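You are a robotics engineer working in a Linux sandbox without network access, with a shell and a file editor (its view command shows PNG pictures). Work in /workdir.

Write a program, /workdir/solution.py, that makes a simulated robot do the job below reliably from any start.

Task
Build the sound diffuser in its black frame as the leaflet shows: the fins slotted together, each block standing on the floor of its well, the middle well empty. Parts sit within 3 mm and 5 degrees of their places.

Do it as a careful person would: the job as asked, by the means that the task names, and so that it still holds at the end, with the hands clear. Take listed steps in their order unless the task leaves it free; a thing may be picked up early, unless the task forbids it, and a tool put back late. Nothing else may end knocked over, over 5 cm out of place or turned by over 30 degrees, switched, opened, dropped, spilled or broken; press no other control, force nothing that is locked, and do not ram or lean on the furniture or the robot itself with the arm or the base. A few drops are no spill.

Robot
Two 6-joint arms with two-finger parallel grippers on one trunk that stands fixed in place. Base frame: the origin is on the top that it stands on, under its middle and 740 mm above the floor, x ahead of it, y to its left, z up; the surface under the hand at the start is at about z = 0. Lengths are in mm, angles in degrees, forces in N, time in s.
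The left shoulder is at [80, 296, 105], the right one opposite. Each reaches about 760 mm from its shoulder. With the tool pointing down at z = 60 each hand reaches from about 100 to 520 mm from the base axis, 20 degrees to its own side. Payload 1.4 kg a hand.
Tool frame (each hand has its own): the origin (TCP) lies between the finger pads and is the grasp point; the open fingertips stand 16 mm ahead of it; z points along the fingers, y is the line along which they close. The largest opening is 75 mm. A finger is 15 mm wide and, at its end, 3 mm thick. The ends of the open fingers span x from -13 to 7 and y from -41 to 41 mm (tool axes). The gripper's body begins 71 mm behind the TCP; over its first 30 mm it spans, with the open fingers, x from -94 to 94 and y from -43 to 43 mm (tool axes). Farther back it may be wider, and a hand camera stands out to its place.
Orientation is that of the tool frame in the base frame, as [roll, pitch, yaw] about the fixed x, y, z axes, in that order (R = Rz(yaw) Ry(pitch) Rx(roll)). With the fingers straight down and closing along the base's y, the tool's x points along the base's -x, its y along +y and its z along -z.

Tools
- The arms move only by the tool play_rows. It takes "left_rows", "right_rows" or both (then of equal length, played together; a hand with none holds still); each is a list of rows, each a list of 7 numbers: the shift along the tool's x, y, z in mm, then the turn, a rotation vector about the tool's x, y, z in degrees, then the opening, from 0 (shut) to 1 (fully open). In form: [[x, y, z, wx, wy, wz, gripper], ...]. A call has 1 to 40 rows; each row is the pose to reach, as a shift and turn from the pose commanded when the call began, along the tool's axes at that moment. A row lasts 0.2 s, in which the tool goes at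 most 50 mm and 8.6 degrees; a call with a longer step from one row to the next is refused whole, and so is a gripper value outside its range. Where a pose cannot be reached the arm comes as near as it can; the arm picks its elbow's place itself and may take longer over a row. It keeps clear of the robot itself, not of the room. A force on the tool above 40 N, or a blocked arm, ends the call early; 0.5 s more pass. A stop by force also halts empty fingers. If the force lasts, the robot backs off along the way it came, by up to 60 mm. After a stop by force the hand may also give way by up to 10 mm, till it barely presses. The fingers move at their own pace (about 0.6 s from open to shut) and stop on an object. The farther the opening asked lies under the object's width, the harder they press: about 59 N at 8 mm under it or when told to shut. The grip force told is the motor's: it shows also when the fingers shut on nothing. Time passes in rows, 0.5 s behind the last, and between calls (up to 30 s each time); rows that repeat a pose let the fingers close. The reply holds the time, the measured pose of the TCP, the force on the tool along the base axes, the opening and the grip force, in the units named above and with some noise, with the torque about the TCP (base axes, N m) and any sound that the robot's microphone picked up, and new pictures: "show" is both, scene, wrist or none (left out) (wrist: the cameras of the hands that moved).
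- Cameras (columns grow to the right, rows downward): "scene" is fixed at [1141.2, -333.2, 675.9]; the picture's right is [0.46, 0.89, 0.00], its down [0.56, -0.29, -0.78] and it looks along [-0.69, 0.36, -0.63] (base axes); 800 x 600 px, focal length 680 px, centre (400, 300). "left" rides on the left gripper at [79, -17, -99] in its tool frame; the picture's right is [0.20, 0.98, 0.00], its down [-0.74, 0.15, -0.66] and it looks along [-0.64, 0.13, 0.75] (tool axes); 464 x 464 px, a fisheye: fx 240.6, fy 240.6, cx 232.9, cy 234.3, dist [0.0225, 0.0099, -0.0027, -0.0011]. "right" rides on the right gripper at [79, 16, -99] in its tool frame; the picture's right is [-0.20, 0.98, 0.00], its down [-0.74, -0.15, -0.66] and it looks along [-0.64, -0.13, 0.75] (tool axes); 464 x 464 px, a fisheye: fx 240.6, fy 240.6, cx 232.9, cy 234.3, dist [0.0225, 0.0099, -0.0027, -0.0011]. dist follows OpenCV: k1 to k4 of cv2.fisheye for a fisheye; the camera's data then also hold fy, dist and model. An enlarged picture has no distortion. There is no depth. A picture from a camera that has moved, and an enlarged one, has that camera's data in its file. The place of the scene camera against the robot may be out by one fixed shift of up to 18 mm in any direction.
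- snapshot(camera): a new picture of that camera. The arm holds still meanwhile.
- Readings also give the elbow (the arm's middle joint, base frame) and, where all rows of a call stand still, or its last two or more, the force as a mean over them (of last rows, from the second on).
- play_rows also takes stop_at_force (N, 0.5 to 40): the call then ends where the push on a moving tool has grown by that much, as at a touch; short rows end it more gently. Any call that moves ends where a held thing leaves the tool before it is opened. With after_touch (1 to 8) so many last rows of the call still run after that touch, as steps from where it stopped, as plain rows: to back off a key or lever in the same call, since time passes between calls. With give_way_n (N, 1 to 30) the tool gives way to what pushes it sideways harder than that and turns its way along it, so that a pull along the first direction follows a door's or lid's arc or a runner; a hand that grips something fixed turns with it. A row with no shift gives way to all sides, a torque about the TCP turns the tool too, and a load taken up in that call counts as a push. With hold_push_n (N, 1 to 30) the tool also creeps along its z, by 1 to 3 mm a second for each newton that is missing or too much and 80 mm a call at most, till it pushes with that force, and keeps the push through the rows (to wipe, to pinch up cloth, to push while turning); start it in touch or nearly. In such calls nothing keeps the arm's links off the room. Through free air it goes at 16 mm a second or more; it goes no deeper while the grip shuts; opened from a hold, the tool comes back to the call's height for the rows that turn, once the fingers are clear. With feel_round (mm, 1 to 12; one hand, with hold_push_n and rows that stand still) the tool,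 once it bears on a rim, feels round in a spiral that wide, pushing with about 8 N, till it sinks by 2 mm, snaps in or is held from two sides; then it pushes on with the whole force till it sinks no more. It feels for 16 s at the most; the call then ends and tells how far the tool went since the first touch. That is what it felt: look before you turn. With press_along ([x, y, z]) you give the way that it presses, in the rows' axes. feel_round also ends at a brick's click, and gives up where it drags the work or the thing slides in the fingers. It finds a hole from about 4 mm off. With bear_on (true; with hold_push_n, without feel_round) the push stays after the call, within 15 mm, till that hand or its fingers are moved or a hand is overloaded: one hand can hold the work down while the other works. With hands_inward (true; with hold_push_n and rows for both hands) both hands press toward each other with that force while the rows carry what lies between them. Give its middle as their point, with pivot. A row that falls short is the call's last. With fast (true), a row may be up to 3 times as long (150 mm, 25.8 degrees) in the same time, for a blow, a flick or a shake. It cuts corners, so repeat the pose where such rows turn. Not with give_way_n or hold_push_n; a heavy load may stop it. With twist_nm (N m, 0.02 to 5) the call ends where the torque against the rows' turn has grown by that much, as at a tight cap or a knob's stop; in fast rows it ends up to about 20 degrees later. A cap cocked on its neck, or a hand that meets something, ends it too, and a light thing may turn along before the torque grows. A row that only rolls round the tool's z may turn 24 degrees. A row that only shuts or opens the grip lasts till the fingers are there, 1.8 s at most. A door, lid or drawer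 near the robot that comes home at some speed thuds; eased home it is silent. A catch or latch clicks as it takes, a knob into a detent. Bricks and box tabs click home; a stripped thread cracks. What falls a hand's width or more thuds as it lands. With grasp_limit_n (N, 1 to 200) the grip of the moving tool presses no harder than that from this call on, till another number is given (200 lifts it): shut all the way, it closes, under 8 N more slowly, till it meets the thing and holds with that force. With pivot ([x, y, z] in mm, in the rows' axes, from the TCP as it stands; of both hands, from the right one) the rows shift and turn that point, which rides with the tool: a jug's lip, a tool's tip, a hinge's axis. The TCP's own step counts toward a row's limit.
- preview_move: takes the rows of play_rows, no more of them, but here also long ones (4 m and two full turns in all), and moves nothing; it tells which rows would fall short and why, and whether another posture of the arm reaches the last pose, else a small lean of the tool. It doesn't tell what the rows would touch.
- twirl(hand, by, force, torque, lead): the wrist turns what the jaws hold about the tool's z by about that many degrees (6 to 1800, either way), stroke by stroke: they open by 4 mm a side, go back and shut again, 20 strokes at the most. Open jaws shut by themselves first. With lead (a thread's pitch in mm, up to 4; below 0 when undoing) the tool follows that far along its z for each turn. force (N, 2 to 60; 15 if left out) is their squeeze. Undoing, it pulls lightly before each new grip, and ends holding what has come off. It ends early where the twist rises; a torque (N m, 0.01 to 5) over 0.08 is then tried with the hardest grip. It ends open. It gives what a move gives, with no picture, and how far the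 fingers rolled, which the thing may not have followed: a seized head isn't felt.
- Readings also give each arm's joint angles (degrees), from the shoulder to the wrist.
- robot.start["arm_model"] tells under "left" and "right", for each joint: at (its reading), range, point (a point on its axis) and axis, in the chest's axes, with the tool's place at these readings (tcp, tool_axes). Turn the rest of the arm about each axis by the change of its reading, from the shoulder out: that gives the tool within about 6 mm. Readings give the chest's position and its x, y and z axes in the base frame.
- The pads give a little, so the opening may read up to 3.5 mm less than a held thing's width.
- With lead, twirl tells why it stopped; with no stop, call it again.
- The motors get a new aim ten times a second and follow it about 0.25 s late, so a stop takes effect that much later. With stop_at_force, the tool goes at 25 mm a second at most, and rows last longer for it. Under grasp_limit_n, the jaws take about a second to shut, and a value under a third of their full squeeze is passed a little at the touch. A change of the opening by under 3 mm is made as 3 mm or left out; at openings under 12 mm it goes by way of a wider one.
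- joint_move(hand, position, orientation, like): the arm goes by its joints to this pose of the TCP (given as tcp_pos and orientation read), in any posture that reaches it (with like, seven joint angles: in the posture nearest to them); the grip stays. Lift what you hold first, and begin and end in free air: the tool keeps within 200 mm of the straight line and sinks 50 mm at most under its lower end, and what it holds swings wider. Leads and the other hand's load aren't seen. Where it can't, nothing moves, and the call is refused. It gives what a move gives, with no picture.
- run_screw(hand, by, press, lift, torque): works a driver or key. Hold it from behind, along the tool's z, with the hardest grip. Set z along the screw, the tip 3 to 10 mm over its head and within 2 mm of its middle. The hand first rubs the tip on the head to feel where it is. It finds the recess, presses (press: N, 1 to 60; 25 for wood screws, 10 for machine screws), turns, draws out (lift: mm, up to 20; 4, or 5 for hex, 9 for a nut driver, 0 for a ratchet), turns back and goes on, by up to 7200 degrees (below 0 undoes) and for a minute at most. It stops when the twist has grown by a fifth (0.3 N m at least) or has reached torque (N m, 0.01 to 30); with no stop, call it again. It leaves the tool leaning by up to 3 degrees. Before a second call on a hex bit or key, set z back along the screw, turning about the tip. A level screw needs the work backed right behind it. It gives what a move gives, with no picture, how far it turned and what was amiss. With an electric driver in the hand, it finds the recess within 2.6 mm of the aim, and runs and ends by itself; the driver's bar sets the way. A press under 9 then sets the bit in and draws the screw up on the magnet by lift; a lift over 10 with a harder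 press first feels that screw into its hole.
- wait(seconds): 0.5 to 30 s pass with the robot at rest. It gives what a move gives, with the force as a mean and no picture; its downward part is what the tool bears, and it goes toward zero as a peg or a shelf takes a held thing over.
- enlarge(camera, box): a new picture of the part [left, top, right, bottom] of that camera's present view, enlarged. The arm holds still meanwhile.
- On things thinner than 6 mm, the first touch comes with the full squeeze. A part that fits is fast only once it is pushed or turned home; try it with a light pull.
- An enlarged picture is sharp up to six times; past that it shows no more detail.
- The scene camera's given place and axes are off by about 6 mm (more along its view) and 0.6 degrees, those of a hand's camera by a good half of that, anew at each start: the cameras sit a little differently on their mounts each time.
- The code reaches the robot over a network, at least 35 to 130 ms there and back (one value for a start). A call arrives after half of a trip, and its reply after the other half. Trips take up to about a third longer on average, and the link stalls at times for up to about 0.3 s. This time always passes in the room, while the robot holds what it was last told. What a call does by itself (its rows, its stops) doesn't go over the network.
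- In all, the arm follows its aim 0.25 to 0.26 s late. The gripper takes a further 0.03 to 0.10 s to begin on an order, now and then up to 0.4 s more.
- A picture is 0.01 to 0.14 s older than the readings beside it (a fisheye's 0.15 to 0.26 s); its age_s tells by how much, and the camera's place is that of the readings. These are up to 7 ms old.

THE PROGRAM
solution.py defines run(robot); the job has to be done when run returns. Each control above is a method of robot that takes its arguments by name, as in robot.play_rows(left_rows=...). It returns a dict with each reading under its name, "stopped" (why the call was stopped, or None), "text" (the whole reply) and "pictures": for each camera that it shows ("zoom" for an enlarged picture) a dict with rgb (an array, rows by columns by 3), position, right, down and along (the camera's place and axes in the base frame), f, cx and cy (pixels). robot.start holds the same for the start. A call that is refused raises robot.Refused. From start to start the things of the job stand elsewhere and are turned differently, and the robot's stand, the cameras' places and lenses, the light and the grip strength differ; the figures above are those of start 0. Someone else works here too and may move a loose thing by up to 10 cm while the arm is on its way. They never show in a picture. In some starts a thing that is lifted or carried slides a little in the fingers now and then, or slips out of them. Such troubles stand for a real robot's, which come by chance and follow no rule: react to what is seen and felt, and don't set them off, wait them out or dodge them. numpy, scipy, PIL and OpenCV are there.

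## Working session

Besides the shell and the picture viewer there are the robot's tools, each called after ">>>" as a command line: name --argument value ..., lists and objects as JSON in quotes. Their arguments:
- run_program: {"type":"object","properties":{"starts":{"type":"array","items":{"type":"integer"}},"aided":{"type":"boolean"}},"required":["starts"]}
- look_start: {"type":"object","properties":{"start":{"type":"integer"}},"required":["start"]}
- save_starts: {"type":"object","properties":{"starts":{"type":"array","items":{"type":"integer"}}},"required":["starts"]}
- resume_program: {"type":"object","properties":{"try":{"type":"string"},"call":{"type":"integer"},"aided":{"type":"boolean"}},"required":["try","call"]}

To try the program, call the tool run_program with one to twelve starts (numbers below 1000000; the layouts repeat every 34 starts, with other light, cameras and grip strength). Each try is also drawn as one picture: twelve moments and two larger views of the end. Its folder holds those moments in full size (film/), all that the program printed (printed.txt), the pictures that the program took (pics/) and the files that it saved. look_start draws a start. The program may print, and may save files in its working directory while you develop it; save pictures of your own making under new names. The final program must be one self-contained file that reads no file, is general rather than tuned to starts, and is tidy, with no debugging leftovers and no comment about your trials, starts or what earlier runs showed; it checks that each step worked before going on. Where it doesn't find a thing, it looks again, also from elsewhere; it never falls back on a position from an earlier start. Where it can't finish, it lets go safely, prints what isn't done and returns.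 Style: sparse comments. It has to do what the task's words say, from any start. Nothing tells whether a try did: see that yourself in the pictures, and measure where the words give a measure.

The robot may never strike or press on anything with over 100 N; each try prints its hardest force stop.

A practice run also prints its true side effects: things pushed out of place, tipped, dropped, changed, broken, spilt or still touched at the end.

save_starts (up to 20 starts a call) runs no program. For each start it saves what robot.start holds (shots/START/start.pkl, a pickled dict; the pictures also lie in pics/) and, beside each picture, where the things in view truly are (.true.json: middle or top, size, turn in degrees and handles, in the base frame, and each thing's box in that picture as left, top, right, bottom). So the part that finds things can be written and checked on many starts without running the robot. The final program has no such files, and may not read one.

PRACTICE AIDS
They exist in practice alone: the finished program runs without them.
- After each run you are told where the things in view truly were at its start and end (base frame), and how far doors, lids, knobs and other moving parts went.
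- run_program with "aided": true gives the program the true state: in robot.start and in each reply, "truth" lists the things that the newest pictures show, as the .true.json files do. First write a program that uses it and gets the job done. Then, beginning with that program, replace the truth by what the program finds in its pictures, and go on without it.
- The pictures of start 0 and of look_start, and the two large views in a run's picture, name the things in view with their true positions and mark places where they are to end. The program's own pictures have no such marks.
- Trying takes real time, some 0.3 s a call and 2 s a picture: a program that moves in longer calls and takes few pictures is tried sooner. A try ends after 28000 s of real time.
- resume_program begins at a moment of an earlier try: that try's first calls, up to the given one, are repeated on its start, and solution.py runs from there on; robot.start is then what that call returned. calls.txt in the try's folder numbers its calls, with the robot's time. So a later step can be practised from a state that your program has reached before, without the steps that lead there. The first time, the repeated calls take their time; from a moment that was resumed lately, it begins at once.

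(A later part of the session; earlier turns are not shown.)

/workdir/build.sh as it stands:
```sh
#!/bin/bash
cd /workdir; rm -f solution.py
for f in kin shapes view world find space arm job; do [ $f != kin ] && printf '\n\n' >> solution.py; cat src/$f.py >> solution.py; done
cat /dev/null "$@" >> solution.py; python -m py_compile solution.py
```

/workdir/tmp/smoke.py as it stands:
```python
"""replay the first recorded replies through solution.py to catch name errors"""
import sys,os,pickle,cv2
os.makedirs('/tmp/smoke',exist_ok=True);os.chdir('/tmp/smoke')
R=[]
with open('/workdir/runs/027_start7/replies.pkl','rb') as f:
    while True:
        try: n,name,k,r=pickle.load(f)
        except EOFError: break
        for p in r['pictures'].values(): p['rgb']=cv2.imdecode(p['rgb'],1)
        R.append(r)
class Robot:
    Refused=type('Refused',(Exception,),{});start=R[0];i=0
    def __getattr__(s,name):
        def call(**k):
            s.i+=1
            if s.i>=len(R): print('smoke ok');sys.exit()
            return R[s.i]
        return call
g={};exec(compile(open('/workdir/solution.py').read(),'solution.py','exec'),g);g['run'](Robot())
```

```bash
cd /workdir && cat src/kin.py src/shapes.py src/view.py
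```

```text
"""Builds the sound diffuser with the right arm and its hand camera.

Things are found by their colour and then tracked by fitting their edges. The frame is drawn aside so that the hand
reaches the rack, filled in the leaflet's order and pushed back. Lengths are in mm, angles in degrees.
"""
import collections
import contextlib
import functools
import itertools
import math

import cv2
import numpy as np
from scipy.spatial import ConvexHull
from scipy.spatial.transform import Rotation

# Poses and the arm's kinematics

EX, EY, EZ = np.eye(3)


def rot(axis, degrees):
    return cv2.Rodrigues(np.asarray(axis, float) * math.radians(degrees))[0]


def pose(R=None, p=(0, 0, 0)):
    T = np.eye(4)
    if R is not None:
        T[:3, :3] = R
    T[:3, 3] = p
    return T


def inv(T):
    return pose(T[:3, :3].T, -T[:3, :3].T @ T[:3, 3])


def apply(T, P):
    return np.asarray(P, float) @ T[:3, :3].T + T[:3, 3]


def rotvec(R):
    return np.degrees(Rotation.from_matrix(R).as_rotvec())


def tool_axes(heading, tilt):
    """Fingers leaning by tilt from straight down toward heading, closing on a level line."""
    return rot(EZ, heading) @ rot(EY, -tilt) @ np.diag([-1.0, 1.0, -1.0])


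SHOULDER, CAMERA = np.array([60.0, -300, 105]), (79.0, 16.0, -99.0)
LOW = np.array([-148, -88, 14, -88, 2, -118.0])
HIGH = np.array([173, 118, 170, 88, 178, 118.0])


def joints(T):
    """The right arm's joint angles for a tool pose, and the stretch (mm) left in it."""
    x, z = T[:3, 0], T[:3, 2]
    w = T[:3, 3] - 166.3 * z - 44 * x - SHOULDER
    az = math.atan2(w[1], w[0])
    er = np.array([math.cos(az), math.sin(az), 0])
    et = np.array([-er[1], er[0], 0])
    lean = math.atan2(z @ er, -z[2])
    r = math.hypot(w[0], w[1]) - 20 - 74 * math.sin(lean)
    h = w[2] + 74 * math.cos(lean)
    d = math.hypot(r, h)
    a, b = 264.0, 252.24
    bend = math.acos(np.clip((d * d - a * a - b * b) / (2 * a * b), -1, 1))
    q2 = math.degrees(math.atan2(r, h) - math.atan2(b * math.sin(bend), a + b * math.cos(bend)))
    q3 = math.degrees(bend) + 13.76
    q4 = 180 - math.degrees(lean) - q2 - q3
    q5 = 90 - math.degrees(math.asin(np.clip(z @ et, -1, 1)))
    x0 = -(math.cos(lean) * er + math.sin(lean) * EZ)
    q6 = math.degrees(math.atan2(np.cross(x0, x) @ z, x0 @ x))
    return np.array([math.degrees(az), q2, q3, q4, q5, q6]), a + b - d


def chain(q):
    """The right arm at these angles: the tool's pose, and each joint's axis and a point on it."""
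    points = np.array([(60, -300, 64), (80, -300, 105), (80, -300, 369), (325, -300, 429), (325, -300, 355), (325, -300, 355.0)])
    axes = np.array([EZ, EY, EY, EY, -EX, -EZ])
    T = np.eye(4)
    for i, turn in enumerate(np.asarray(q) - (0, 0, 90, 90, 90, 0)):
        points[i], axes[i] = apply(T, points[i]), T[:3, :3] @ axes[i]
        T = pose(None, points[i]) @ pose(rot(axes[i], turn)) @ pose(None, -points[i]) @ T
    return T @ pose(tool_axes(0, 0), (281, -300, 188.7)), axes, points
# Shapes

PITCH, FLOOR, RIM, FIN_HEIGHT, BLOCK = 41.0, 18.0, 36.0, 34.0, 36.0
FRAME_SIZE = (225.0, 143.0)
RACK_SIZE = (100.0, 230.0)
RACK_FLOOR, RACK_TOP = 5.0, 14.0
HEIGHT = {'maple': 50.0, 'bamboo': 68.0, 'padauk': 86.0, 'walnut': 104.0}
LENGTH = {'long': 210.0, 'short': 128.0}
TONE = {'table': (0, 0, 0), 'black': (-0.75, 0.27, -0.01), 'fin': (-0.23, 0.84, 0.07), 'maple': (0.2, 0.53, 0.04),
        'bamboo': (-0.25, 1.37, 0.26), 'padauk': (-0.55, 1.35, -0.23), 'walnut': (-0.78, 0.8, -0.03),
        'paper': (0.45, 0.3, 0.0)}
MATERIALS = list(TONE) + ['hand']


class Solid:
    """A convex body: its corners, its face planes (n.p <= d) and its edges."""

    def __init__(self, corners):
        self.corners = np.array(corners, float)
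        eq = np.unique(np.round(ConvexHull(self.corners).equations, 6), axis=0)
        self.n, self.d = eq[:, :3], -eq[:, 3]
        on = (np.abs(self.corners @ self.n.T - self.d) < 1e-3).astype(int)
        i, j = np.nonzero(np.triu(on @ on.T >= 2, 1))
        self.edges = np.stack([self.corners[i], self.corners[j]], 1)


def box(xs, ys, zs):
    return Solid([(x, y, z) for x in xs for y in ys for z in zs])


def tooth(a, b, foot, end, across, along_x=True, cut=(1.5, 1.5)):
    """A strip from a to b whose free end has chamfered corners."""
    back = math.copysign(1, foot - end)
    outline = {(a, foot), (b, foot), (a, end + back * cut[0]), (a + cut[0], end),
               (b, end + back * cut[1]), (b - cut[1], end)}
    return Solid([(u, v, z) if along_x else (v, u, z) for u, z in outline for v in across])


def spans(half, wells, slot=4.5):
    """The stretches between the slots of a row of wells."""
    cuts = [(i - (wells - 2) / 2) * PITCH for i in range(wells - 1)]
    return list(zip([-half] + [c + slot / 2 for c in cuts], [c - slot / 2 for c in cuts] + [half]))


def frame_solids():
    x, y = FRAME_SIZE[0] / 2, FRAME_SIZE[1] / 2
    solids = [box((-x, x), (-y, y), (0, FLOOR))]
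    for s in (-1, 1):
        solids += [box((-x, x), (s * (y - 7), s * y), (FLOOR, RIM)), box((s * (x - 7), s * x), (7 - y, y - 7), (FLOOR, RIM))]
        solids += [tooth(a, b, FLOOR, RIM, (s * (y - 12), s * (y - 7))) for a, b in spans(x - 7, 5)]
        solids += [tooth(a, b, FLOOR, RIM, (s * (x - 12), s * (x - 7)), False) for a, b in spans(y - 12, 3)]
    return solids


def fin_solids(kind):
    half, mid = LENGTH[kind] / 2, FIN_HEIGHT / 2
    wells, spine, end = (5, 0, FIN_HEIGHT) if kind == 'long' else (3, FIN_HEIGHT, 0)
    return [box((-half, half), (-2, 2), (spine, mid))] + [tooth(a, b, mid, end, (-2, 2)) for a, b in spans(half, wells)]


RACK_SLOTS = [(k - 2.5) * 38.0 for k in range(6)]


def rack_solids():
    x, y = RACK_SIZE[0] / 2, RACK_SIZE[1] / 2
    bars = zip([-y] + [s + 2.5 for s in RACK_SLOTS], [s - 2.5 for s in RACK_SLOTS] + [y])
    return [box((-x, x), (-y, y), (0, RACK_FLOOR))] + [box((-x, x), ys, (RACK_FLOOR, RACK_TOP)) for ys in bars]


def hand_solids(gap, grow=0.0):
    """Fingers and body in the tool frame."""
    solids = [box((-96 - grow, 10 + grow), (-46 - grow, 46 + grow), (-170, -66 + grow))]
    for s in (-1, 1):
        for levels in (((16, -5, 3), (5, -13, 5), (-18, -23, 10)), ((-18, -23, 10), (-42, -48, 18)),
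                       ((-42, -48, 18), (-58, -94, 24), (-71, -94, 24))):
            solids.append(Solid([(x, s * y, z + grow * (z > 10)) for z, back, thick in levels
                                 for x in (back - grow, 7 + grow) for y in (gap / 2 - grow, gap / 2 + thick + grow)]))
    return solids


def tip_solids(gap):
    return [Solid([(x, s * (gap / 2 + y), z) for z, back, thick in ((16, -5, 2.75), (-6, -24, 6.65))
                   for x in (back, 6) for y in (0, thick)]) for s in (-1, 1)]


SHAPES = {'frame': frame_solids(), 'rack': rack_solids(), 'long': fin_solids('long'), 'short': fin_solids('short'),
          'leaflet': [box((-210, 210), (0, 4), (0, 297))], **{kind: [box((-18, 18), (-18, 18), (0, h))] for kind, h in HEIGHT.items()}}
MATERIAL = {'frame': 'black', 'rack': 'fin', 'long': 'fin', 'short': 'fin', 'leaflet': 'paper', **{kind: kind for kind in HEIGHT}}
# Fitting edges to a picture

def tones(rgb):
    """Log brightness, warmth and greenness; a colour cast only shifts them."""
    r, g, b = np.moveaxis(np.log(np.asarray(rgb, np.float32) + 8), -1, 0)
    return np.stack([(r + g + b) / 3, r - b, g - (r + b) / 2], -1)


TONES = np.array(list(TONE.values()) + [TONE['black']])


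class View:
    """A fisheye picture with its lens and its camera pose T."""

    def __init__(self, pic):
        self.rgb = cv2.GaussianBlur(np.asarray(pic['rgb'], np.float32), (0, 0), 0.7)
        u, _, vt = np.linalg.svd(np.stack([pic['right'], pic['down'], pic['along']], 1))
        self.T = pose(u @ vt, pic['position'])
        self.f, self.centre = float(pic['f']), np.array([pic['cx'], pic['cy']]) - 0.5
        self.dist = pic['dist']
        self.size = np.array(self.rgb.shape[1::-1])

    def bent(self, angle):
        return angle * (1 + sum(k * angle ** (2 * i + 2) for i, k in enumerate(self.dist)))

    def project(self, P):
        C = apply(inv(self.T), P)
        r = np.hypot(C[..., 0], C[..., 1]) + 1e-9
        angle = np.minimum(np.arctan2(r, C[..., 2]), 1.5)
        return self.centre + self.f * C[..., :2] * (self.bent(angle) / r)[..., None]

    def rays(self, uv):
        xy = (np.asarray(uv, float) - self.centre) / self.f
        angle = r = np.linalg.norm(xy, axis=-1, keepdims=True) + 1e-9
        for _ in range(5):
            angle = angle * r / self.bent(angle)
        return np.concatenate([xy / r * np.sin(angle), np.cos(angle)], -1) @ self.T[:3, :3].T

    def shows(self, uv, border=3):
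        inside = ((uv > border) & (uv < self.size - 1 - border)).all(-1)
        return inside & (np.linalg.norm(uv - self.centre, axis=-1) < 1.1 * self.f - border)

    def sample(self, uv):
        return cv2.remap(self.rgb, np.float32(uv[..., 0]), np.float32(uv[..., 1]), cv2.INTER_LINEAR,
                         borderMode=cv2.BORDER_REPLICATE)


def cast(origin, dirs, bodies):
    """For each ray: the index of the body and solid that it meets first, the distance and the face's plane."""
    best = np.full(len(dirs), 1e5)
    hit = np.full((len(dirs), 2), -1)
    plane = np.tile([0.0, 0, 1, 0], (len(dirs), 1))
    for b, (T, solids, _) in enumerate(bodies):
        o, local = apply(inv(T), origin), dirs @ T[:3, :3]
        for s, solid in enumerate(solids):
            to = solid.corners - o
            to /= np.linalg.norm(to, axis=1, keepdims=True)
            mid = to.mean(0)
            idx = np.nonzero(local @ mid >= (to @ mid).min() - 1e-9 if (to @ mid).min() > 0 else best > 0)[0]
            if not len(idx):
                continue
            slope = local[idx] @ solid.n.T + 1e-12
            t = (solid.d - solid.n @ o) / slope
            enter = np.where(slope < 0, t, -1e9)
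            face, near = enter.argmax(1), enter.max(1)
            ok = (near < np.where(slope > 0, t, 1e9).min(1)) & (near > 0) & (near < best[idx])
            idx, face = idx[ok], face[ok]
            best[idx], hit[idx] = near[ok], (b, s)
            n = solid.n[face] @ T[:3, :3].T
            plane[idx] = np.column_stack([n, solid.d[face] + n @ T[:3, 3]])
    return hit, best, plane


class Edges:
    """Points on the visible edges of some bodies, and how much the picture looks like an edge beside each."""

    def __init__(self, view, bodies, wanted, reach, spacing=4.0):
        P, along, owner = [], [], []
        for b in wanted:
            T, solids, _ = bodies[b]
            E = apply(T, np.concatenate([s.edges for s in solids]))
            which = np.concatenate([[i] * len(s.edges) for i, s in enumerate(solids)])
            d = E[:, 1] - E[:, 0]
            px = np.linalg.norm(np.diff(view.project(E), axis=1)[:, 0], axis=1)
            count = np.minimum(px / spacing, np.linalg.norm(d, axis=1) / 1.5).astype(int)
            k = np.repeat(np.arange(len(E)), count)
            at = (np.arange(len(k)) - np.repeat(np.cumsum(count) - count, count) + 0.5) / count[k]
            P.append(E[k, 0] + d[k] * at[:, None])
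            along.append(d[k] / np.linalg.norm(d[k], axis=1, keepdims=True))
            owner.append(np.column_stack([np.full(len(k), b), which[k]]))
        P, along, owner = map(np.concatenate, (P, along, owner))
        uv = view.project(P)
        keep = view.shows(uv, 5)
        P, along, owner, uv = P[keep], along[keep], owner[keep], uv[keep]
        t = view.project(P + 0.1 * along) - uv
        t /= np.linalg.norm(t, axis=1, keepdims=True) + 1e-12
        n = np.column_stack([-t[:, 1], t[:, 0]])
        material = np.array([MATERIALS.index(m) for _, _, m in bodies] + [0])
        (h0, _, f0), (h1, _, f1) = (cast(view.T[:3, 3], view.rays(uv + s * n), bodies) for s in (-1.6, 1.6))
        m0, m1 = material[h0[:, 0]], material[h1[:, 0]]
        own = [(h == owner).all(1) & (np.abs((f[:, :3] * P).sum(1) - f[:, 3]) < 0.01) for h, f in ((h0, f0), (h1, f1))]
        alike = (m0 == m1) & ((f0[:, :3] * f1[:, :3]).sum(1) > 0.9)
        keep = (own[0] | own[1]) & ~alike & (np.maximum(m0, m1) < MATERIALS.index('hand'))
        self.P, self.body, self.uv, self.n = P[keep], owner[keep, 0], uv[keep], n[keep]
        self.outline = (m0 != m1)[keep]
        self.reach = reach
        self.slope = np.stack([((view.project(self.P + 0.05 * e) - self.uv) * self.n).sum(1) / 0.05 for e in np.eye(3)], 1)
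        self.score = self.offset = np.zeros((0, 2 * reach + 1))
        if keep.any():
            self.measure(view, t[keep], (TONES[m1] - TONES[m0])[keep])

    def measure(self, view, t, step):
        s = np.arange(-self.reach - 3, self.reach + 4)
        line = self.uv[:, None] + s[:, None] * self.n[:, None]
        rgb = np.mean([view.sample(line + k * t[:, None]) for k in (-2, -1, 0, 1, 2)], 0)
        rise = np.linalg.norm(rgb[:, 2:] - rgb[:, :-2], axis=2)
        a, b, c = rise[:, 1:-3], rise[:, 2:-2], rise[:, 3:-1]
        peak = (b > a) & (b >= c) & view.shows(line[:, 3:-3])
        self.offset = s[3:-3] + np.where(peak, 0.5 * (a - c) / np.minimum(a - 2 * b + c, -1e-6), 0)
        tone = tones(rgb)
        change = (tone[:, 5:-1] - tone[:, 1:-5]) * (0.45, 1, 1.5)
        want = step * (0.45, 1, 1.5)
        match = (change * want[:, None]).sum(2) / ((want ** 2).sum(1)[:, None] + 1e-6)
        contrast = b / (rgb[:, 3:-3].mean(2) + 25)
        self.score = peak * np.where(self.outline[:, None], np.clip(match * 1.5, 0, 1) * contrast / (contrast + 0.05),
                                     0.6 * contrast ** 2 / (contrast ** 2 + 0.12 ** 2))

    def nearest(self, expect, width):
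        """The best edge near the expected offsets: its offset and its weight."""
        w = self.score * np.exp(-0.5 * ((self.offset - expect[:, None]) / np.reshape(width, (-1, 1))) ** 2)
        k = w.argmax(1)
        rows = np.arange(len(k))
        return self.offset[rows, k], w[rows, k]

    def shifts(self):
        """Pixels across each edge for a twist (mm, radians about the base origin) of its body."""
        return np.column_stack([self.slope, np.cross(self.P, self.slope)])


def twist(d):
    return pose(Rotation.from_rotvec(d[3:]).as_matrix(), d[:3])


def about(p):
    """Maps a twist about the point p to the same twist about the base origin."""
    A = np.eye(6)
    A[:3, 3:] = np.cross(p, np.eye(3)).T
    return A


def spread(T, mm, degrees):
    """Covariance of a twist about the base origin, from sigmas along the axes of the pose T."""
    A = about(T[:3, 3]) @ np.kron(np.eye(2), T[:3, :3])
    return A @ np.diag(np.r_[np.ones(3) * mm, np.ones(3) * np.radians(degrees)] ** 2 + 1e-12) @ A.T


def search(edges, J, start, root, rng):
    """Best parameters for edges that lie J.z off, by a population that narrows down on the picture's edges."""
    reach = edges.reach
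    pick = rng.permutation(len(J))[:350]
    J, score = J[pick], np.pad(edges.score[pick], ((0, 0), (1, 1)))
    rows = np.arange(len(J))[:, None]
    Z = start + rng.standard_normal((1500, J.shape[1])) @ root.T
    width = max(reach / 8, 1.5)
    while True:
        table = np.zeros_like(score)
        for k in range(-int(2 * width), int(2 * width) + 1):
            table = np.maximum(table, np.roll(score, k, 1) * math.exp(-0.5 * (k / width) ** 2))
        table[:, [0, -1]] = 0
        for _ in range(2):
            at = np.clip(np.rint(J @ Z.T).astype(int) + reach + 1, 0, 2 * reach + 2)
            value = table[rows, at].mean(0) - 0.002 * (Z ** 2).sum(1)
            Z = Z[np.argsort(-value)[:60]]
            step = np.linalg.cholesky(np.linalg.inv(J.T @ J / len(J) / (0.7 * width) ** 2 + 4 * np.linalg.inv(root @ root.T)))
            Z = np.vstack([Z, np.repeat(Z, 14, 0) + rng.standard_normal((840, J.shape[1])) @ step.T])
        if width <= 1.5:
            return Z[:60]
        width = max(width / 1.6, 1.5)


def settle(edges, J, z, base, widths):
    """Weighted least squares on the nearest edges; z is whitened, so its prior is the unit ball."""
    for width in widths:
        offset, w = edges.nearest(J @ (z - base), width)
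        w = w * min(1.0, 120 / (w.sum() + 1e-9)) / (0.8 * width) ** 2
        info = (J.T * w) @ J
        z = np.linalg.solve(info + np.eye(len(z)), (J.T * w) @ (offset + J @ base))
    return z, info, edges.nearest(J @ (z - base), 1.2)[1]


class Fit:
    """The rigid move D of the wanted bodies that lays their edges on those of the picture."""

    def __init__(self, view, bodies, wanted, cov):
        rng = np.random.default_rng(0)
        pivot = np.mean([bodies[b][0][:3, 3] for b in wanted], 0)
        back = np.linalg.inv(about(pivot))
        L = np.linalg.cholesky(back @ cov @ back.T + 1e-10 * np.eye(6))
        z, root = np.zeros(6), 1.4 * np.eye(6)
        self.D, self.quality, self.count = np.eye(4), 0.0, 0
        edges = Edges(view, bodies, wanted, 1)
        for _ in range(4):
            if len(edges.P) < 8:
                return
            J = edges.shifts() @ about(pivot) @ L
            reach = int(np.clip(2.6 * np.percentile(np.linalg.norm(J @ root, axis=1), 75), 4, 70))
            shifted = [(self.D @ T if b in wanted else T, s, m) for b, (T, s, m) in enumerate(bodies)]
            edges = Edges(view, shifted, wanted, reach)
            if len(edges.P) < 8:
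                return
            J, base = edges.shifts() @ about(pivot) @ L, z
            starts = [z]
            if reach > 5:
                starts += list(base + search(edges, J, np.zeros(6), root, rng)[:48:6])
            tries = [settle(edges, J, s, base, (2.5, 1.8, 1.2, 1.0)) for s in starts]
            z, info, w = max(tries, key=lambda t: t[2].mean() - 0.002 * t[0] @ t[0])
            self.D = pose(None, pivot) @ twist(L @ z) @ pose(None, -pivot)
            moved_px = np.abs(J @ (z - base)).mean()
            root = np.linalg.cholesky(np.linalg.inv(J.T @ J / len(J) / (0.5 + 0.08 * moved_px) ** 2 + np.eye(6)))
            if moved_px < 1.0 and reach < 12:
                break
        self.quality, self.count = float(w.mean()) * (len(w) >= 12), len(w)
        W = np.linalg.inv(about(pivot) @ L)
        self.info, self.pull = W.T @ info @ W, W.T @ z
```

```bash
cd /workdir && cat src/space.py src/arm.py; sed -n 480,500p src/job.py
```

```text
# Free room

def frame_bounds():
    x, y = FRAME_SIZE[0] / 2, FRAME_SIZE[1] / 2
    return [((-x, -y, 0), (x, y, FLOOR)), ((-x, -y, 0), (x, 12 - y, RIM)), ((-x, y - 12, 0), (x, y, RIM)),
            ((-x, -y, 0), (12 - x, y, RIM)), ((x - 12, -y, 0), (x, y, RIM))]


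def extent(kind):
    corners = np.concatenate([s.corners for s in SHAPES[kind]])
    return corners.min(0), corners.max(0)


BOUNDS = {kind: np.array(frame_bounds() if kind == 'frame' else [extent(kind)]) for kind in SHAPES}
LEFT_ARM = np.eye(4), np.array([(-20, 235, 0), (135, 370, 400)])


@functools.cache
def hand_points(gap):
    """Balls (x, y, z, radius) in the tool frame that outline the fingers, the hand's body and the camera."""
    points = []
    for z in (16, 11, 5, -3, -10, -18, -26, -34, -42, -50, -58, -68):
        back, thick = (np.interp(-z, (-16, -5, 18, 42, 58), v) for v in ((-5, -13, -23, -48, -94), (3, 5, 10, 18, 24)))
        points += [(x, s * y, z, 0) for x in np.linspace(back, 6, 3 - int(back / 20)) for y in (gap / 2, gap / 2 + thick) for s in (-1, 1)]
    points += [(x, y, z, 8) for x in np.linspace(-88, 2, 6) for y in np.linspace(-38, 38, 5) for z in (-76, -110, -150)
               if z == -76 or x in (-88, 2) or abs(y) == 38]
    points += [(*CAMERA, 18.5), (60, 12, -112, 12), (40, 8, -124, 12), (20, 4, -136, 12), (-44, 0, -175, 45)]
    return np.array(points, float)


@functools.cache
def shell(kind):
    """Points on the box round a thing."""
    low, high = extent(kind)
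    grid = np.stack(np.meshgrid(*(np.linspace(a, b, 2 + int((b - a) / 14)) for a, b in zip(low, high))), -1).reshape(-1, 3)
    return grid[(np.isclose(grid, low) | np.isclose(grid, high)).any(1)]


def core(kind):
    """A ball well inside a thing."""
    low, high = extent(kind)
    return np.array([(*(low + high) / 2, (high - low).min() / 3)])


def balls(points):
    return np.pad(points, ((0, 0), (0, 1)))


def swept(poses, shape):
    return np.vstack([np.column_stack([apply(T, shape[:, :3]), shape[:, 3]]) for T in poses] or [shape[:0]])


def room(poses, shape, things, table=True):
    """The least distance between a shape of balls, taken through these poses, and the things, the trunk or the table."""
    cloud = swept(poses, shape)
    P, radius = cloud[:, :3], cloud[:, 3]
    least = (np.hypot(P[:, 0], P[:, 1]) - np.interp(P[:, 2], (45, 52, 95, 110), (46, 32, 32, 16)) - radius).min(initial=100)
    if table:
        least = (P[:, 2] - radius).min(initial=least)
    for T, (low, high) in [LEFT_ARM] + [(t.place, b) for t in things for b in BOUNDS[t.kind]]:
        over = np.abs(apply(inv(T), P) - (low + high) / 2) - (high - low) / 2
        least = (np.linalg.norm(np.maximum(over, 0), axis=1) + np.minimum(over.max(1), 0) - radius).min(initial=least)
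    return least


def cramp(T, q):
    """How far the hand is from meeting the arm's own foot and upper arm."""
    out = rot(EZ, q[0]) @ EX
    upper = math.sin(math.radians(q[1])) * out + math.cos(math.radians(q[1])) * EZ
    shape = hand_points(58)
    P = apply(T, shape[:, :3])
    from_foot = np.linalg.norm(P - np.clip(P, (20, -400, 0), (100, -200, 20)), axis=1) - np.where(shape[:, 3], 34, 20)
    P -= SHOULDER + 20 * out
    from_upper = np.linalg.norm(P - np.outer(np.maximum(P @ upper, 0), upper), axis=1) - 48.5
    return (np.minimum(from_foot, from_upper) - shape[:, 3]).min()
# Moving the arm

MIRROR = np.diag([1.0, -1, 1, 1])
OPEN, FULL_SQUEEZE = 75.0, 200


class Trouble(Exception):
    """A step did not work."""


def read_pose(reply, hand='right'):
    return pose(Rotation.from_euler('xyz', reply[hand + '_orientation'], degrees=True).as_matrix(), reply[hand + '_tcp_pos'])


def moved(T, d):
    return pose(None, d) @ T


def turned(T, axis, degrees, point):
    return pose(None, point) @ pose(rot(axis, degrees)) @ pose(None, -np.asarray(point)) @ T


def apart(A, B):
    return np.linalg.norm(A[:3, 3] - B[:3, 3]), np.linalg.norm(rotvec(A[:3, :3].T @ B[:3, :3]))


def between(A, B, mm=8.0, degrees=4.0):
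    """Poses on the straight way from A to B, without A."""
    w = rotvec(B[:3, :3] @ A[:3, :3].T)
    n = math.ceil(max(*np.array(apart(A, B)) / (mm, degrees), 0.1))
    return [pose(rot(w, k / n) @ A[:3, :3], A[:3, 3] + (B[:3, 3] - A[:3, 3]) * k / n) for k in range(1, n + 1)]


def sweep(a, b, mm=28.0, degrees=5.5):
    """Postures on the way by the joints from a to b, without a."""
    n = 1
    while True:
        way = [a + (b - a) * k / n for k in range(n + 1)]
        poses = [chain(q)[0] for q in way]
        worst = np.max([np.array(apart(A, B)) / (mm, degrees) for A, B in zip(poses, poses[1:])])
        if worst <= 1:
            return way[1:]
        n = max(n + 1, int(n * worst))


def rows_for(start, poses, opening):
    steps = [inv(start) @ T for T in poses]
    return [[float(v) for v in (*S[:3, 3], *rotvec(S[:3, :3]), opening / OPEN)] for S in steps]


def within_reach(T):
    """The pose nearest to T, leaning outward and drawn in as far as the arm needs."""
    for _ in range(60):
        q, stretch = joints(T)
        out = rot(EZ, q[0]) @ EX
        if stretch < 6:
            T = moved(T, -6 * out)
        elif q[3] > 82:
            T = turned(T, np.cross(out, EZ), 2, T[:3, 3])
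        else:
            break
    return T


def rise(T, height, step=15.0):
    """Poses from T straight up to that height, leaning as the arm needs."""
    lift = max(height - T[2, 3], 0)
    return [T] + [within_reach(moved(T, (0, 0, z))) for z in np.linspace(0, lift, 1 + math.ceil(lift / step))[1:]]


def easy(poses, stretch=10.0):
    """Whether the arm reaches these poses with something to spare."""
    return all(left > stretch and (q > LOW + 6).all() and (q < HIGH - 6).all() and cramp(T, q) > 12
               for T, (q, left) in zip(poses, map(joints, poses)))


def park_left(robot):
    """Raise the idle left hand above everything on the table."""
    start = read_pose(robot.start, 'left')
    x, y, z = start[:3, 3]
    way = [joints(MIRROR @ start @ MIRROR)[0]]
    for p, tilt in (((min(x, 300), -y, z + 25), 10), ((300, -300, 320), 40), ((360, -320, 400), 55)):
        way += sweep(way[-1], joints(within_reach(pose(tool_axes(0, tilt), p)))[0])
    robot.play_rows(left_rows=rows_for(start, [MIRROR @ chain(q)[0] @ MIRROR for q in way[1:]], OPEN))


class Arm:
    """The right arm. Friction makes each joint trail its aim, so the aim leads by what was last found."""

    def __init__(self, robot, world):
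        self.robot, self.world, self.reply = robot, world, robot.start
        self.aim, self.opening = world.q.copy(), OPEN
        self.lead = np.array([[-0.25, -0.9, -0.75, -0.5, -0.45, -0.33], [0.25, 0.9, 0.4, 0.7, 0.45, 0.33]])

    @property
    def place(self):
        return self.world.hand.place

    @property
    def load(self):
        return next((t for t in self.world.things if t.parent is self.world.hand), None)

    def outline(self):
        """Balls round the hand and its load, in the tool frame."""
        load = [balls(apply(self.load.T, shell(self.load.kind)))] if self.load else []
        return np.vstack([hand_points(round(max(self.world.gap, self.opening)))] + load)

    def call(self, control, **arguments):
        try:
            self.reply = getattr(self.robot, control)(**arguments)
        except self.robot.Refused as refusal:
            raise Trouble(str(refusal))
        self.world.follow(read_pose(self.reply))
        self.world.gap = self.reply['right_finger_gap']
        return self.reply

    def anchor(self):
        """Give the arm an absolute aim where it stands, in free air."""
        T = self.world.reading
        angles = Rotation.from_matrix(T[:3, :3]).as_euler('xyz', degrees=True)
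        aim = self.world.q.copy()
        self.call('joint_move', hand='right', position=T[:3, 3].tolist(), orientation=angles.tolist())
        self.aim = aim

    def play(self, aims, squeeze=FULL_SQUEEZE, **how):
        way = [self.aim]
        for q in aims:
            way += sweep(way[-1], q, 47, 8.2)
        while len(way) > 1:
            part, way = way[1:41], way[40:]
            rows = rows_for(chain(self.aim)[0], [chain(q)[0] for q in part], self.opening)
            reply = self.call('play_rows', right_rows=rows, grasp_limit_n=squeeze, **how)
            if reply['stopped'] or 'right hand out of reach' in reply['text']:
                self.aim = self.world.q.copy()
                raise Trouble(reply['stopped'] or 'the arm fell short')
            self.aim = part[-1]

    def run(self, way, learn=0.2, **how):
        """Bring the readings through these postures."""
        aims, last = [], self.world.q
        slack, travel = np.clip(self.aim - last, *(1.4 * self.lead)), np.zeros(6)
        for q in way:
            step = np.where(np.abs(q - last) > 0.12, q - last, 0)
            travel = np.where(step * travel < 0, 0, travel) + step
            slack = np.where(step, self.lead[np.int32(step > 0), range(6)], slack)
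            last = last + step
            aims.append(last + slack)
        for q in way[:-1]:
            self.world.pass_by(q)
        self.play(aims, **how)
        gain = learn * (np.abs(travel) > 1.5)
        self.lead[np.int32(travel > 0), range(6)] += gain * np.clip(last - self.world.q, -0.5, 0.5)

    def reaches(self, T):
        q = self.world.readings_for(T)
        return joints(T)[1] > 0 and (q > LOW).all() and (q < HIGH).all() and cramp(T, q) > 0

    def posture(self, T):
        if not self.reaches(T):
            raise Trouble('a pose is out of reach')
        return self.world.readings_for(T)

    def line(self, *poses, mm=12.0, **how):
        way, last = [], self.place
        for T in poses:
            way, last = way + between(last, T, mm), T
        self.run([self.posture(T) for T in way], **how)

    def creep(self, T):
        """Go slowly to a pose near the end of the arm's reach, and lower the shoulder if the hand has stuck above it."""
        self.line(T, T, T, mm=3, learn=0)
        for _ in range(3):
            high = (self.place - T)[2, 3]
            if high > 2.5:
                step = np.eye(6)[1] * math.degrees(min(high - 1, 5) / math.dist(T[:2, 3], SHOULDER[:2]))
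                self.play([self.aim + step * k for k in (0.33, 0.67, 1, 1)])

    def lift(self, mm):
        self.line(*rise(self.place, self.place[2, 3] + mm)[1:], mm=16, learn=0)

    def travel(self, goal, margin=16.0):
        """Go up, over and down again, as low as keeps the hand and its load clear of everything."""
        world, start, shape = self.world, self.place, self.outline()
        others = world.others(world.hand)
        for least in (margin, margin / 2, 3):
            for height in np.arange(min(start[2, 3], goal[2, 3]), 420, 15):
                up, down = rise(start, height), rise(goal, height)[::-1]
                if not all(map(self.reaches, up[1:] + down)):
                    break
                over = sweep(world.readings_for(up[-1]), world.readings_for(down[0]))
                poses = [world.base @ chain(q + world.basis @ world.errors)[0] for q in over]
                if room([up[-1]] + poses, shape, others) > least and min(map(cramp, poses, over)) > 5:
                    return self.run([self.posture(T) for T in up[1:]] + over + [self.posture(T) for T in down[1:]])
        raise Trouble('there is no free way')

    def grip(self, opening):
        self.opening = opening
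        self.play([self.aim])
        return self.world.gap

    def look(self):
        self.play([self.aim], show='wrist')
        return self.world.view(self.reply['pictures']['right'])
            for block, quarter in itertools.product(self.seated(*HEIGHT), QUARTERS):
                yield block.T @ quarter @ block_hold(block.kind, tilt), block, BLOCK

    def clear(self, cloud):
        """Move the blocks that stand in this cloud of balls."""
        cloud = cloud[cloud[:, 2] - cloud[:, 3] < HEIGHT['walnut'] + 15]
        for block in self.loose(*HEIGHT):
            if room([np.eye(4)], cloud, [block], False) < 8 and not self.set_aside(block, cloud):
                raise Trouble(f'a {block.kind} block is in the way')

    def move_frame(self, goal, *stuck):
        arm, frame = self.arm, self.frame
        way = [frame.place] + between(frame.place, goal, 25, 6)
        grip, width = choose((grip, width) for grip, part, width in self.handles()
                             if easy([raised(T @ grip, z) for T in (frame.place, goal) for z in (0, 40)])
                             and room([frame.place @ grip], hand_points(width + 14), [t for t in self.seated(*SHAPES) if t is not part]) > 3
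                             and room([T @ grip for T in way], hand_points(width + 18), stuck) > 8)
        self.clear(np.vstack([self.fin_space(), swept(way[1:], balls(shell('frame'))), swept([T @ grip for T in way], hand_points(width))]))
        arm.opening = width + 18
        arm.travel(raised(frame.place @ grip, 40))
        self.check_frame(arm.look())
```

```bash
cd /workdir && cat src/world.py src/find.py
```

```text
# What is known of the scene

def adjoint(T):
    return about(T[:3, 3]) @ np.kron(np.eye(2), T[:3, :3])


def planar(x, y, yaw=0.0, z=0.0):
    return pose(rot(EZ, yaw), (x, y, z))


def yaw_of(T):
    return math.degrees(math.atan2(T[1, 0], T[0, 0]))


def untwist(T):
    return np.r_[T[:3, 3], np.radians(rotvec(T[:3, :3]))]


def variances(mm, degrees):
    return np.r_[np.ones(3) * mm, np.ones(3) * np.radians(degrees)] ** 2


def level_sigmas(T, mm, degrees):
    """Sigmas, along its own axes, of a thing that may shift and turn on a level surface."""
    up = np.rint(np.abs(T[2, :3]))
    return mm * (1 - up), degrees * up


def error_basis(q, play):
    """How far each joint truly stands from its reading: per offset, per give under weight and per backlash."""
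    T, axes, points = chain(q)
    masses = [((points[1] + points[2]) / 2, 1.5), ((points[2] + points[3]) / 2, 1.0), (points[3], 0.45),
              (points[4], 0.4), (apply(T, (-44, 0, -100)), 0.7)]
    torque = [sum(m * np.cross(p - points[i], -0.00981 * EZ) @ axes[i] for p, m in masses[max(i - 1, 0):]) for i in range(6)]
    return np.hstack([np.eye(6), np.diag(torque)[:, 1:], np.diag(-play)[:, [0, 4]]])


class Thing:
    """Something rigid at T in its parent's frame, or in the base frame if it has none."""

    def __init__(self, kind, T, parent=None):
        self.kind, self.T, self.parent, self.slot = kind, T, parent, None

    @property
    def place(self):
        return self.T if self.parent is None else self.parent.place @ self.T

    def rides_on(self, other):
        return self is other or self.parent is not None and self.parent.rides_on(other)


class World:
    """A Kalman filter over the arm's errors, the hand camera's mount and the places of all things."""

    WANDER = variances(1.1, 0.22)
    BIAS = 0.3

    def __init__(self, reading, mount):
        self.errors = np.r_[np.zeros(6), 0.03, 0.3, 0, 0, 0, 0.14, 0.07]
        self.P = np.diag(np.r_[0.01, 1.5, 2.5, 2, 1.5, 2, 0.1, 0.35, 0.5, 0.4, 0.4, 0.05, 0.05] ** 2)
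        self.nodes, self.things, self.spare = [], [], []
        self.reading, self.gap = reading, 75.0
        self.q, self.play = joints(reading)[0], np.zeros(6)
        self.stand = self.add('stand', planar(*SHOULDER[:2]), None, (0, 0, 6), (0.7, 0.9, 0))
        self.flange = Thing('flange', reading, self.stand)
        self.hand = self.add('hand', np.eye(4), self.flange, 0.9, 0.18)
        self.camera = self.add('camera', mount, self.hand, (3, 3, 5), 0.3)
        self.follow(reading)

    def add(self, kind, T, parent, mm, degrees):
        thing = Thing(kind, T, parent)
        if not self.spare:
            self.spare.append(slice(len(self.P), len(self.P) + 6))
            self.P = np.pad(self.P, (0, 6))
        thing.slot = self.spare.pop()
        self.nodes.append(thing)
        if kind in SHAPES:
            self.things.append(thing)
        self.put(thing, T, parent, mm, degrees)
        return thing

    def remove(self, thing):
        self.things.remove(thing)
        self.nodes.remove(thing)
        self.spare.append(thing.slot)

    def others(self, *things):
        return [t for t in self.things if not any(t.rides_on(thing) for thing in things)]

    def put(self, thing, T, parent, mm, degrees):
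        """Give a thing a new place, with sigmas along its own axes."""
        thing.T, thing.parent = T, parent
        self.P[thing.slot] = self.P[:, thing.slot] = 0
        self.loosen(thing, mm, degrees)

    def leave(self, thing, T, mm, degrees):
        """The hand has left a thing on the table at T, so the thing shares the hand's error."""
        self.put(thing, T, None, 0, 0)
        share = np.diag(np.concatenate((mm, degrees)) > 0) @ adjoint(inv(T)) @ self.jacobian(self.hand)
        self.P[thing.slot] = share @ self.P
        self.P[:, thing.slot] = self.P @ share.T
        self.loosen(thing, mm, degrees)

    def loosen(self, thing, mm, degrees):
        self.P[thing.slot, thing.slot] += np.diag(variances(mm, degrees))

    def pass_by(self, q):
        self.play = np.clip(self.play + (q - self.q) / 0.14, -1, 1)
        self.q = q

    def follow(self, reading):
        """Take in a new reading of the tool's pose."""
        step = inv(self.reading) @ reading
        way = np.linalg.norm(step[:3, 3]) + 3 * np.linalg.norm(rotvec(step[:3, :3]))
        keep, s = math.exp(-way / 200 - 0.05 * min(way / 3, 1)), self.hand.slot
        self.hand.T = twist(keep * untwist(self.hand.T))
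        self.P[s] *= keep
        self.P[:, s] *= keep
        self.P[s, s] += (1 - keep ** 2) * np.diag(self.WANDER)
        self.reading = reading
        self.pass_by(joints(reading)[0])
        self.basis = error_basis(self.q, self.play)
        self.place_flange()

    def place_flange(self):
        T, axes, points = chain(self.q + self.basis @ self.errors)
        self.base = self.stand.T @ planar(*-SHOULDER[:2])
        self.flange.T = planar(*-SHOULDER[:2]) @ T
        self.arm_jacobian = adjoint(self.base) @ np.radians(np.vstack([np.cross(points, axes).T, axes.T])) @ self.basis

    def readings_for(self, T):
        """The joint readings at which the tool truly stands at T, with the backlash as it lies now."""
        keep = math.exp(-np.linalg.norm(T[:3, 3] - self.hand.place[:3, 3]) / 200)
        q = true = joints(inv(self.base) @ T @ twist(-keep * untwist(self.hand.T)))[0]
        for _ in range(2):
            q = true - error_basis(q, self.play) @ self.errors
        return q

    def jacobian(self, thing):
        J = np.zeros((6, len(self.P)))
        while thing is not None:
            if thing is self.flange:
                J[:, :len(self.errors)] = self.arm_jacobian
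            else:
                J[:, thing.slot] = adjoint(thing.place)
            thing = thing.parent
        return J

    def shift(self, x):
        self.errors = self.errors + x[:len(self.errors)]
        for node in self.nodes:
            node.T = node.T @ twist(x[node.slot])
        self.place_flange()

    def view(self, pic):
        view = View(pic)
        view.T = self.camera.place
        return view

    def bodies(self, things=None):
        return [(t.place, SHAPES[t.kind], MATERIAL[t.kind]) for t in (self.things if things is None else things)] + [
            (self.hand.place, hand_solids(self.gap, 1.0), 'hand')]

    def noise(self, view, T, solids):
        """What it does to a fit that a body's edges all lie a part of a pixel off."""
        corners = apply(T, np.concatenate([s.corners for s in solids]))
        ray = corners.mean(0) - view.T[:3, 3]
        far, size = np.linalg.norm(ray), np.linalg.norm(corners.std(0))
        mm = self.BIAS * far / view.f
        axes = np.linalg.svd(ray[None])[2].T
        return spread(pose(axes, corners.mean(0)), (mm * far / size, mm, mm), math.degrees(mm / size))

    def fit(self, view, thing, doubt=None):
        """Fit a thing, with what rides on it, to the picture. The belief stays as it is.

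        A doubt is how far the thing may have moved: mm and degrees along its own axes or, as plain numbers, on the level."""
        view.T = self.camera.place
        if doubt and np.isscalar(doubt[0]):
            doubt = level_sigmas(thing.place, *doubt)
        if thing is self.hand:
            bodies, moving = [(thing.place, tip_solids(self.gap), 'black')], [0]
        else:
            bodies = self.bodies()
            moving = [i for i, t in enumerate(self.things) if t.rides_on(thing)]
        H = self.jacobian(thing) - self.jacobian(self.camera)
        noise = self.noise(view, *bodies[moving[0]][:2])
        S = H @ self.P @ H.T + noise
        if doubt is not None:
            S = S + spread(thing.place, *doubt)
        fit = Fit(view, bodies, moving, S)
        fit.thing, fit.noise, fit.doubt = thing, noise, doubt
        return fit

    def believe(self, fit):
        thing, I = fit.thing, np.eye(6)
        if fit.doubt is not None:
            self.loosen(thing, *fit.doubt)
        seen = inv(self.camera.place) @ fit.D @ thing.place
        blur = adjoint(fit.D @ thing.place).T @ np.linalg.inv(I + fit.info @ fit.noise)
        info, pull = blur @ fit.info @ adjoint(fit.D @ thing.place), blur @ fit.pull
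        done = np.zeros(len(self.P))
        for _ in range(4):
            H = adjoint(inv(thing.place)) @ (self.jacobian(thing) - self.jacobian(self.camera))
            gain = self.P @ H.T @ np.linalg.inv(I + info @ H @ self.P @ H.T)
            miss = untwist(inv(thing.place) @ self.camera.place @ seen)
            step = gain @ (pull + info @ (miss + H @ done)) - done
            self.shift(step)
            done += step
        self.P = self.P - gain @ info @ H @ self.P
        self.P = (self.P + self.P.T) / 2

    def best_fit(self, view, thing, doubt=None, gain=0.03):
        """The doubt counts only if it makes the fit better by the gain."""
        fits = [self.fit(view, thing)] + ([self.fit(view, thing, doubt)] if doubt else [])
        return max(fits, key=lambda f: f.quality - gain * bool(f.doubt))

    def accept(self, view, fit, least):
        if fit.quality > least:
            self.believe(fit)
        view.T = self.camera.place
        return fit.quality > least

    def observe(self, view, thing, least=0.25, doubt=None, gain=0.03):
        return self.accept(view, self.best_fit(view, thing, doubt, gain), least)

    def seek(self, view, thing, guesses, least, doubt=None):
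        """Take in a thing that stands near one of these places in its parent's frame, but not inside another thing."""
        old, fits = thing.T, []
        for thing.T in guesses:
            fit = self.fit(view, thing, doubt)
            fit.quality *= room([fit.D @ thing.place], core(thing.kind), self.others(thing), False) > 0
            fits.append((fit, thing.T))
        fit, T = max(fits, key=lambda f: f[0].quality)
        thing.T = T if fit.quality > least else old
        # A guess comes from the picture, so it must tell nothing about the arm.
        fit.doubt = doubt and tuple(5 * np.array(d) for d in fit.doubt)
        return self.accept(view, fit, least)
# Finding things by their colour

BOX_EDGES = np.array([s for s in np.ndindex(3, 3, 3) if s.count(1) == 1]) - 1


def covered(view, bodies):
    """Which pixels show one of these bodies."""
    w, h = view.size // 3
    uv = (np.stack(np.meshgrid(np.arange(w), np.arange(h)), -1).reshape(-1, 2) + 0.5) * view.size / (w, h) - 0.5
    hit = cast(view.T[:3, 3], view.rays(uv), bodies)[0][:, 0] >= 0
    mask = np.float32(hit | ~view.shows(uv, 0)).reshape(h, w)
    return cv2.resize(mask, tuple(view.size)) > 0.4


def likeness(view):
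    """For each material, how likely each pixel shows it. Tones count from the table's, the bluest thing in sight."""
    tone = tones(view.rgb)
    lit = tone[tone[..., 0] > 3.8]
    tone = tone - np.median(lit[lit[:, 1] < np.percentile(lit[:, 1], 8) + 0.08], 0)
    odds = {m: np.exp(-0.5 * (((tone - t) / (0.38, 0.07 + 0.07 * t[1], 0.035 + 0.12 * abs(t[2]))) ** 2).sum(2))
            for m, t in TONE.items()}
    total = sum(odds.values()) + 0.01
    return {m: np.float32(odd / total) for m, odd in odds.items()}


def lookup(view, image, P):
    uv = np.rint(view.project(P)).astype(int)
    return image[np.clip(uv[..., 1], 0, image.shape[0] - 1), np.clip(uv[..., 0], 0, image.shape[1] - 1)]


def fill_score(view, like, axes, centres, half, band):
    """How well boxes with these axes and centres fill an outline of their colour."""
    points = BOX_EDGES[:, None] + (BOX_EDGES == 0)[:, None] * np.array([-0.75, -0.25, 0.25, 0.75])[:, None]
    outline = ((view.T[:3, 3] - centres)[:, None] @ axes * BOX_EDGES > half).sum(2) == 1
    inner, outer = (lookup(view, like, centres[:, None, None] + (points * h) @ axes.swapaxes(1, 2)[:, None]).mean(2)
                    for h in (np.maximum(half - band, 0), half + band))
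    return ((inner - 0.7 * outer) * outline).sum(1) / np.maximum(outline.sum(1), 1)


def spot(view, like, hidden, size, band, area):
    """Scores and poses on the table where a box of this size fills an outline of its colour."""
    half = np.array(size) / 2
    like = np.where(hidden, np.float32(0.4), like)
    centres = np.array([(x, y, half[2]) for x in np.arange(*area[:2], band) for y in np.arange(*area[2:], band)])
    centres = centres[view.shows(view.project(centres)) & (lookup(view, cv2.blur(like * ~hidden, (5, 5)), centres) > 0.35)]
    found = []
    for yaw in np.arange(0, 90 if size[0] == size[1] else 180, 90 / math.ceil(max(half[:2]) * 1.6 / band)):
        score = fill_score(view, like, rot(EZ, yaw)[None], centres, half, band)
        found += [(s, *c[:2], yaw) for s, c in zip(score, centres) if s > 0.25]
    best = []
    for f in sorted(found, reverse=True):
        if all(math.dist(f[1:3], b[1:3]) > max(min(half[:2]), 15) for b in best):
            best.append(f)
    return [(score, planar(x, y, yaw)) for score, x, y, yaw in best]


def spot_tumbled(sights, size, area):
    """The score and pose of a box that may lie anyhow, from several views, each with the likeness of its colour."""
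    rng, half = np.random.default_rng(0), np.array(size) / 2
    grid = np.mgrid[area[0]:area[1]:8, area[2]:area[3]:8, half.min():150:8].reshape(3, -1).T
    votes = sum(lookup(view, cv2.blur(like, (9, 9)), grid) for view, like in sights)
    centres = np.repeat(grid[np.argsort(-votes)[:300]], 40, 0)
    turns = Rotation.from_quat(rng.standard_normal((len(centres), 4)))
    centres = centres + turns.apply(rng.uniform(-1, 1, centres.shape) * (half - half.min()))
    lever = np.sqrt(half @ half - half ** 2)
    for step in (10, 8, 8, 6, 6, 5, 5, 4, 4, 3, 3, 2, 1.5, 1, 0):
        axes = turns.as_matrix()
        centres[:, 2] = np.maximum(centres[:, 2], np.abs(axes[:, 2]) @ half)
        score = np.mean([fill_score(view, like, axes, centres, half, max(step, 3.5)) for view, like in sights], 0)
        best = np.repeat(np.argsort(-score)[:100], 15)
        centres = centres[best] + rng.normal(0, step / 2, (len(best), 3))
        turns = turns[best] * Rotation.from_rotvec(rng.normal(0, step / lever, (len(best), 3)))
    return score.max(), pose(turns[0].as_matrix(), centres[0]) @ planar(0, 0, 0, -half[2])


def spot_leaflet(view, like):
    """The score and pose of the leaning leaflet, by the white border along its foot and up its sides."""
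    lean = pose(rot(EX, -30))
    border = np.array([(x, 0, 0, 0, 0, 1) for x in range(-180, 181, 40)] + [(210 * s, 0, z, -s, 0, 0) for s in (-1, 1) for z in (15, 35, 55)])
    feet = np.array([(x, y, 0) for x in range(400, 850, 6) for y in range(0, 300, 4)])
    best = []
    for yaw in range(-40, 41, 2):
        inner, outer = (lookup(view, like, feet[:, None] + apply(planar(0, 0, yaw) @ lean, border[:, :3] + d * border[:, 3:])) for d in (5, -6))
        score = (inner - outer).mean(1)
        best.append((score.max(), planar(*feet[score.argmax(), :2], yaw) @ lean))
    return max(best, key=lambda b: b[0])
```

```bash
cd /workdir && ./build.sh && python tmp/smoke.py; python -m pyflakes solution.py 2>&1 | head; tail -15 solution.py; grep -n "open(\|pickle\|truth\|import " solution.py; wc -l solution.py; md5sum solution.py; cp solution.py tmp/final_a.py
```

```text
smoke ok
python3.13: No module named pyflakes
                print(f'Setback: {trouble}')
                setbacks[len(self.empty_seats())] += 1
                step = self.recover
        self.let_go()


def run(robot):
    job = Job(robot)
    park_left(robot)
    job.finish(job.survey)
    left = collections.Counter(kind for kind, _ in job.empty_seats())
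    if left:
        print('Not done. Parts still to be placed:', ', '.join(f'{n} {kind}' for kind, n in left.items()))
    else:
        print('The diffuser is built.')
6:import collections
7:import contextlib
8:import functools
9:import itertools
10:import math
12:import cv2
13:import numpy as np
14:from scipy.spatial import ConvexHull
15:from scipy.spatial.transform import Rotation
1789 solution.py
8a8ebe3158aa1db45a80999cd7b6192b  solution.py
```

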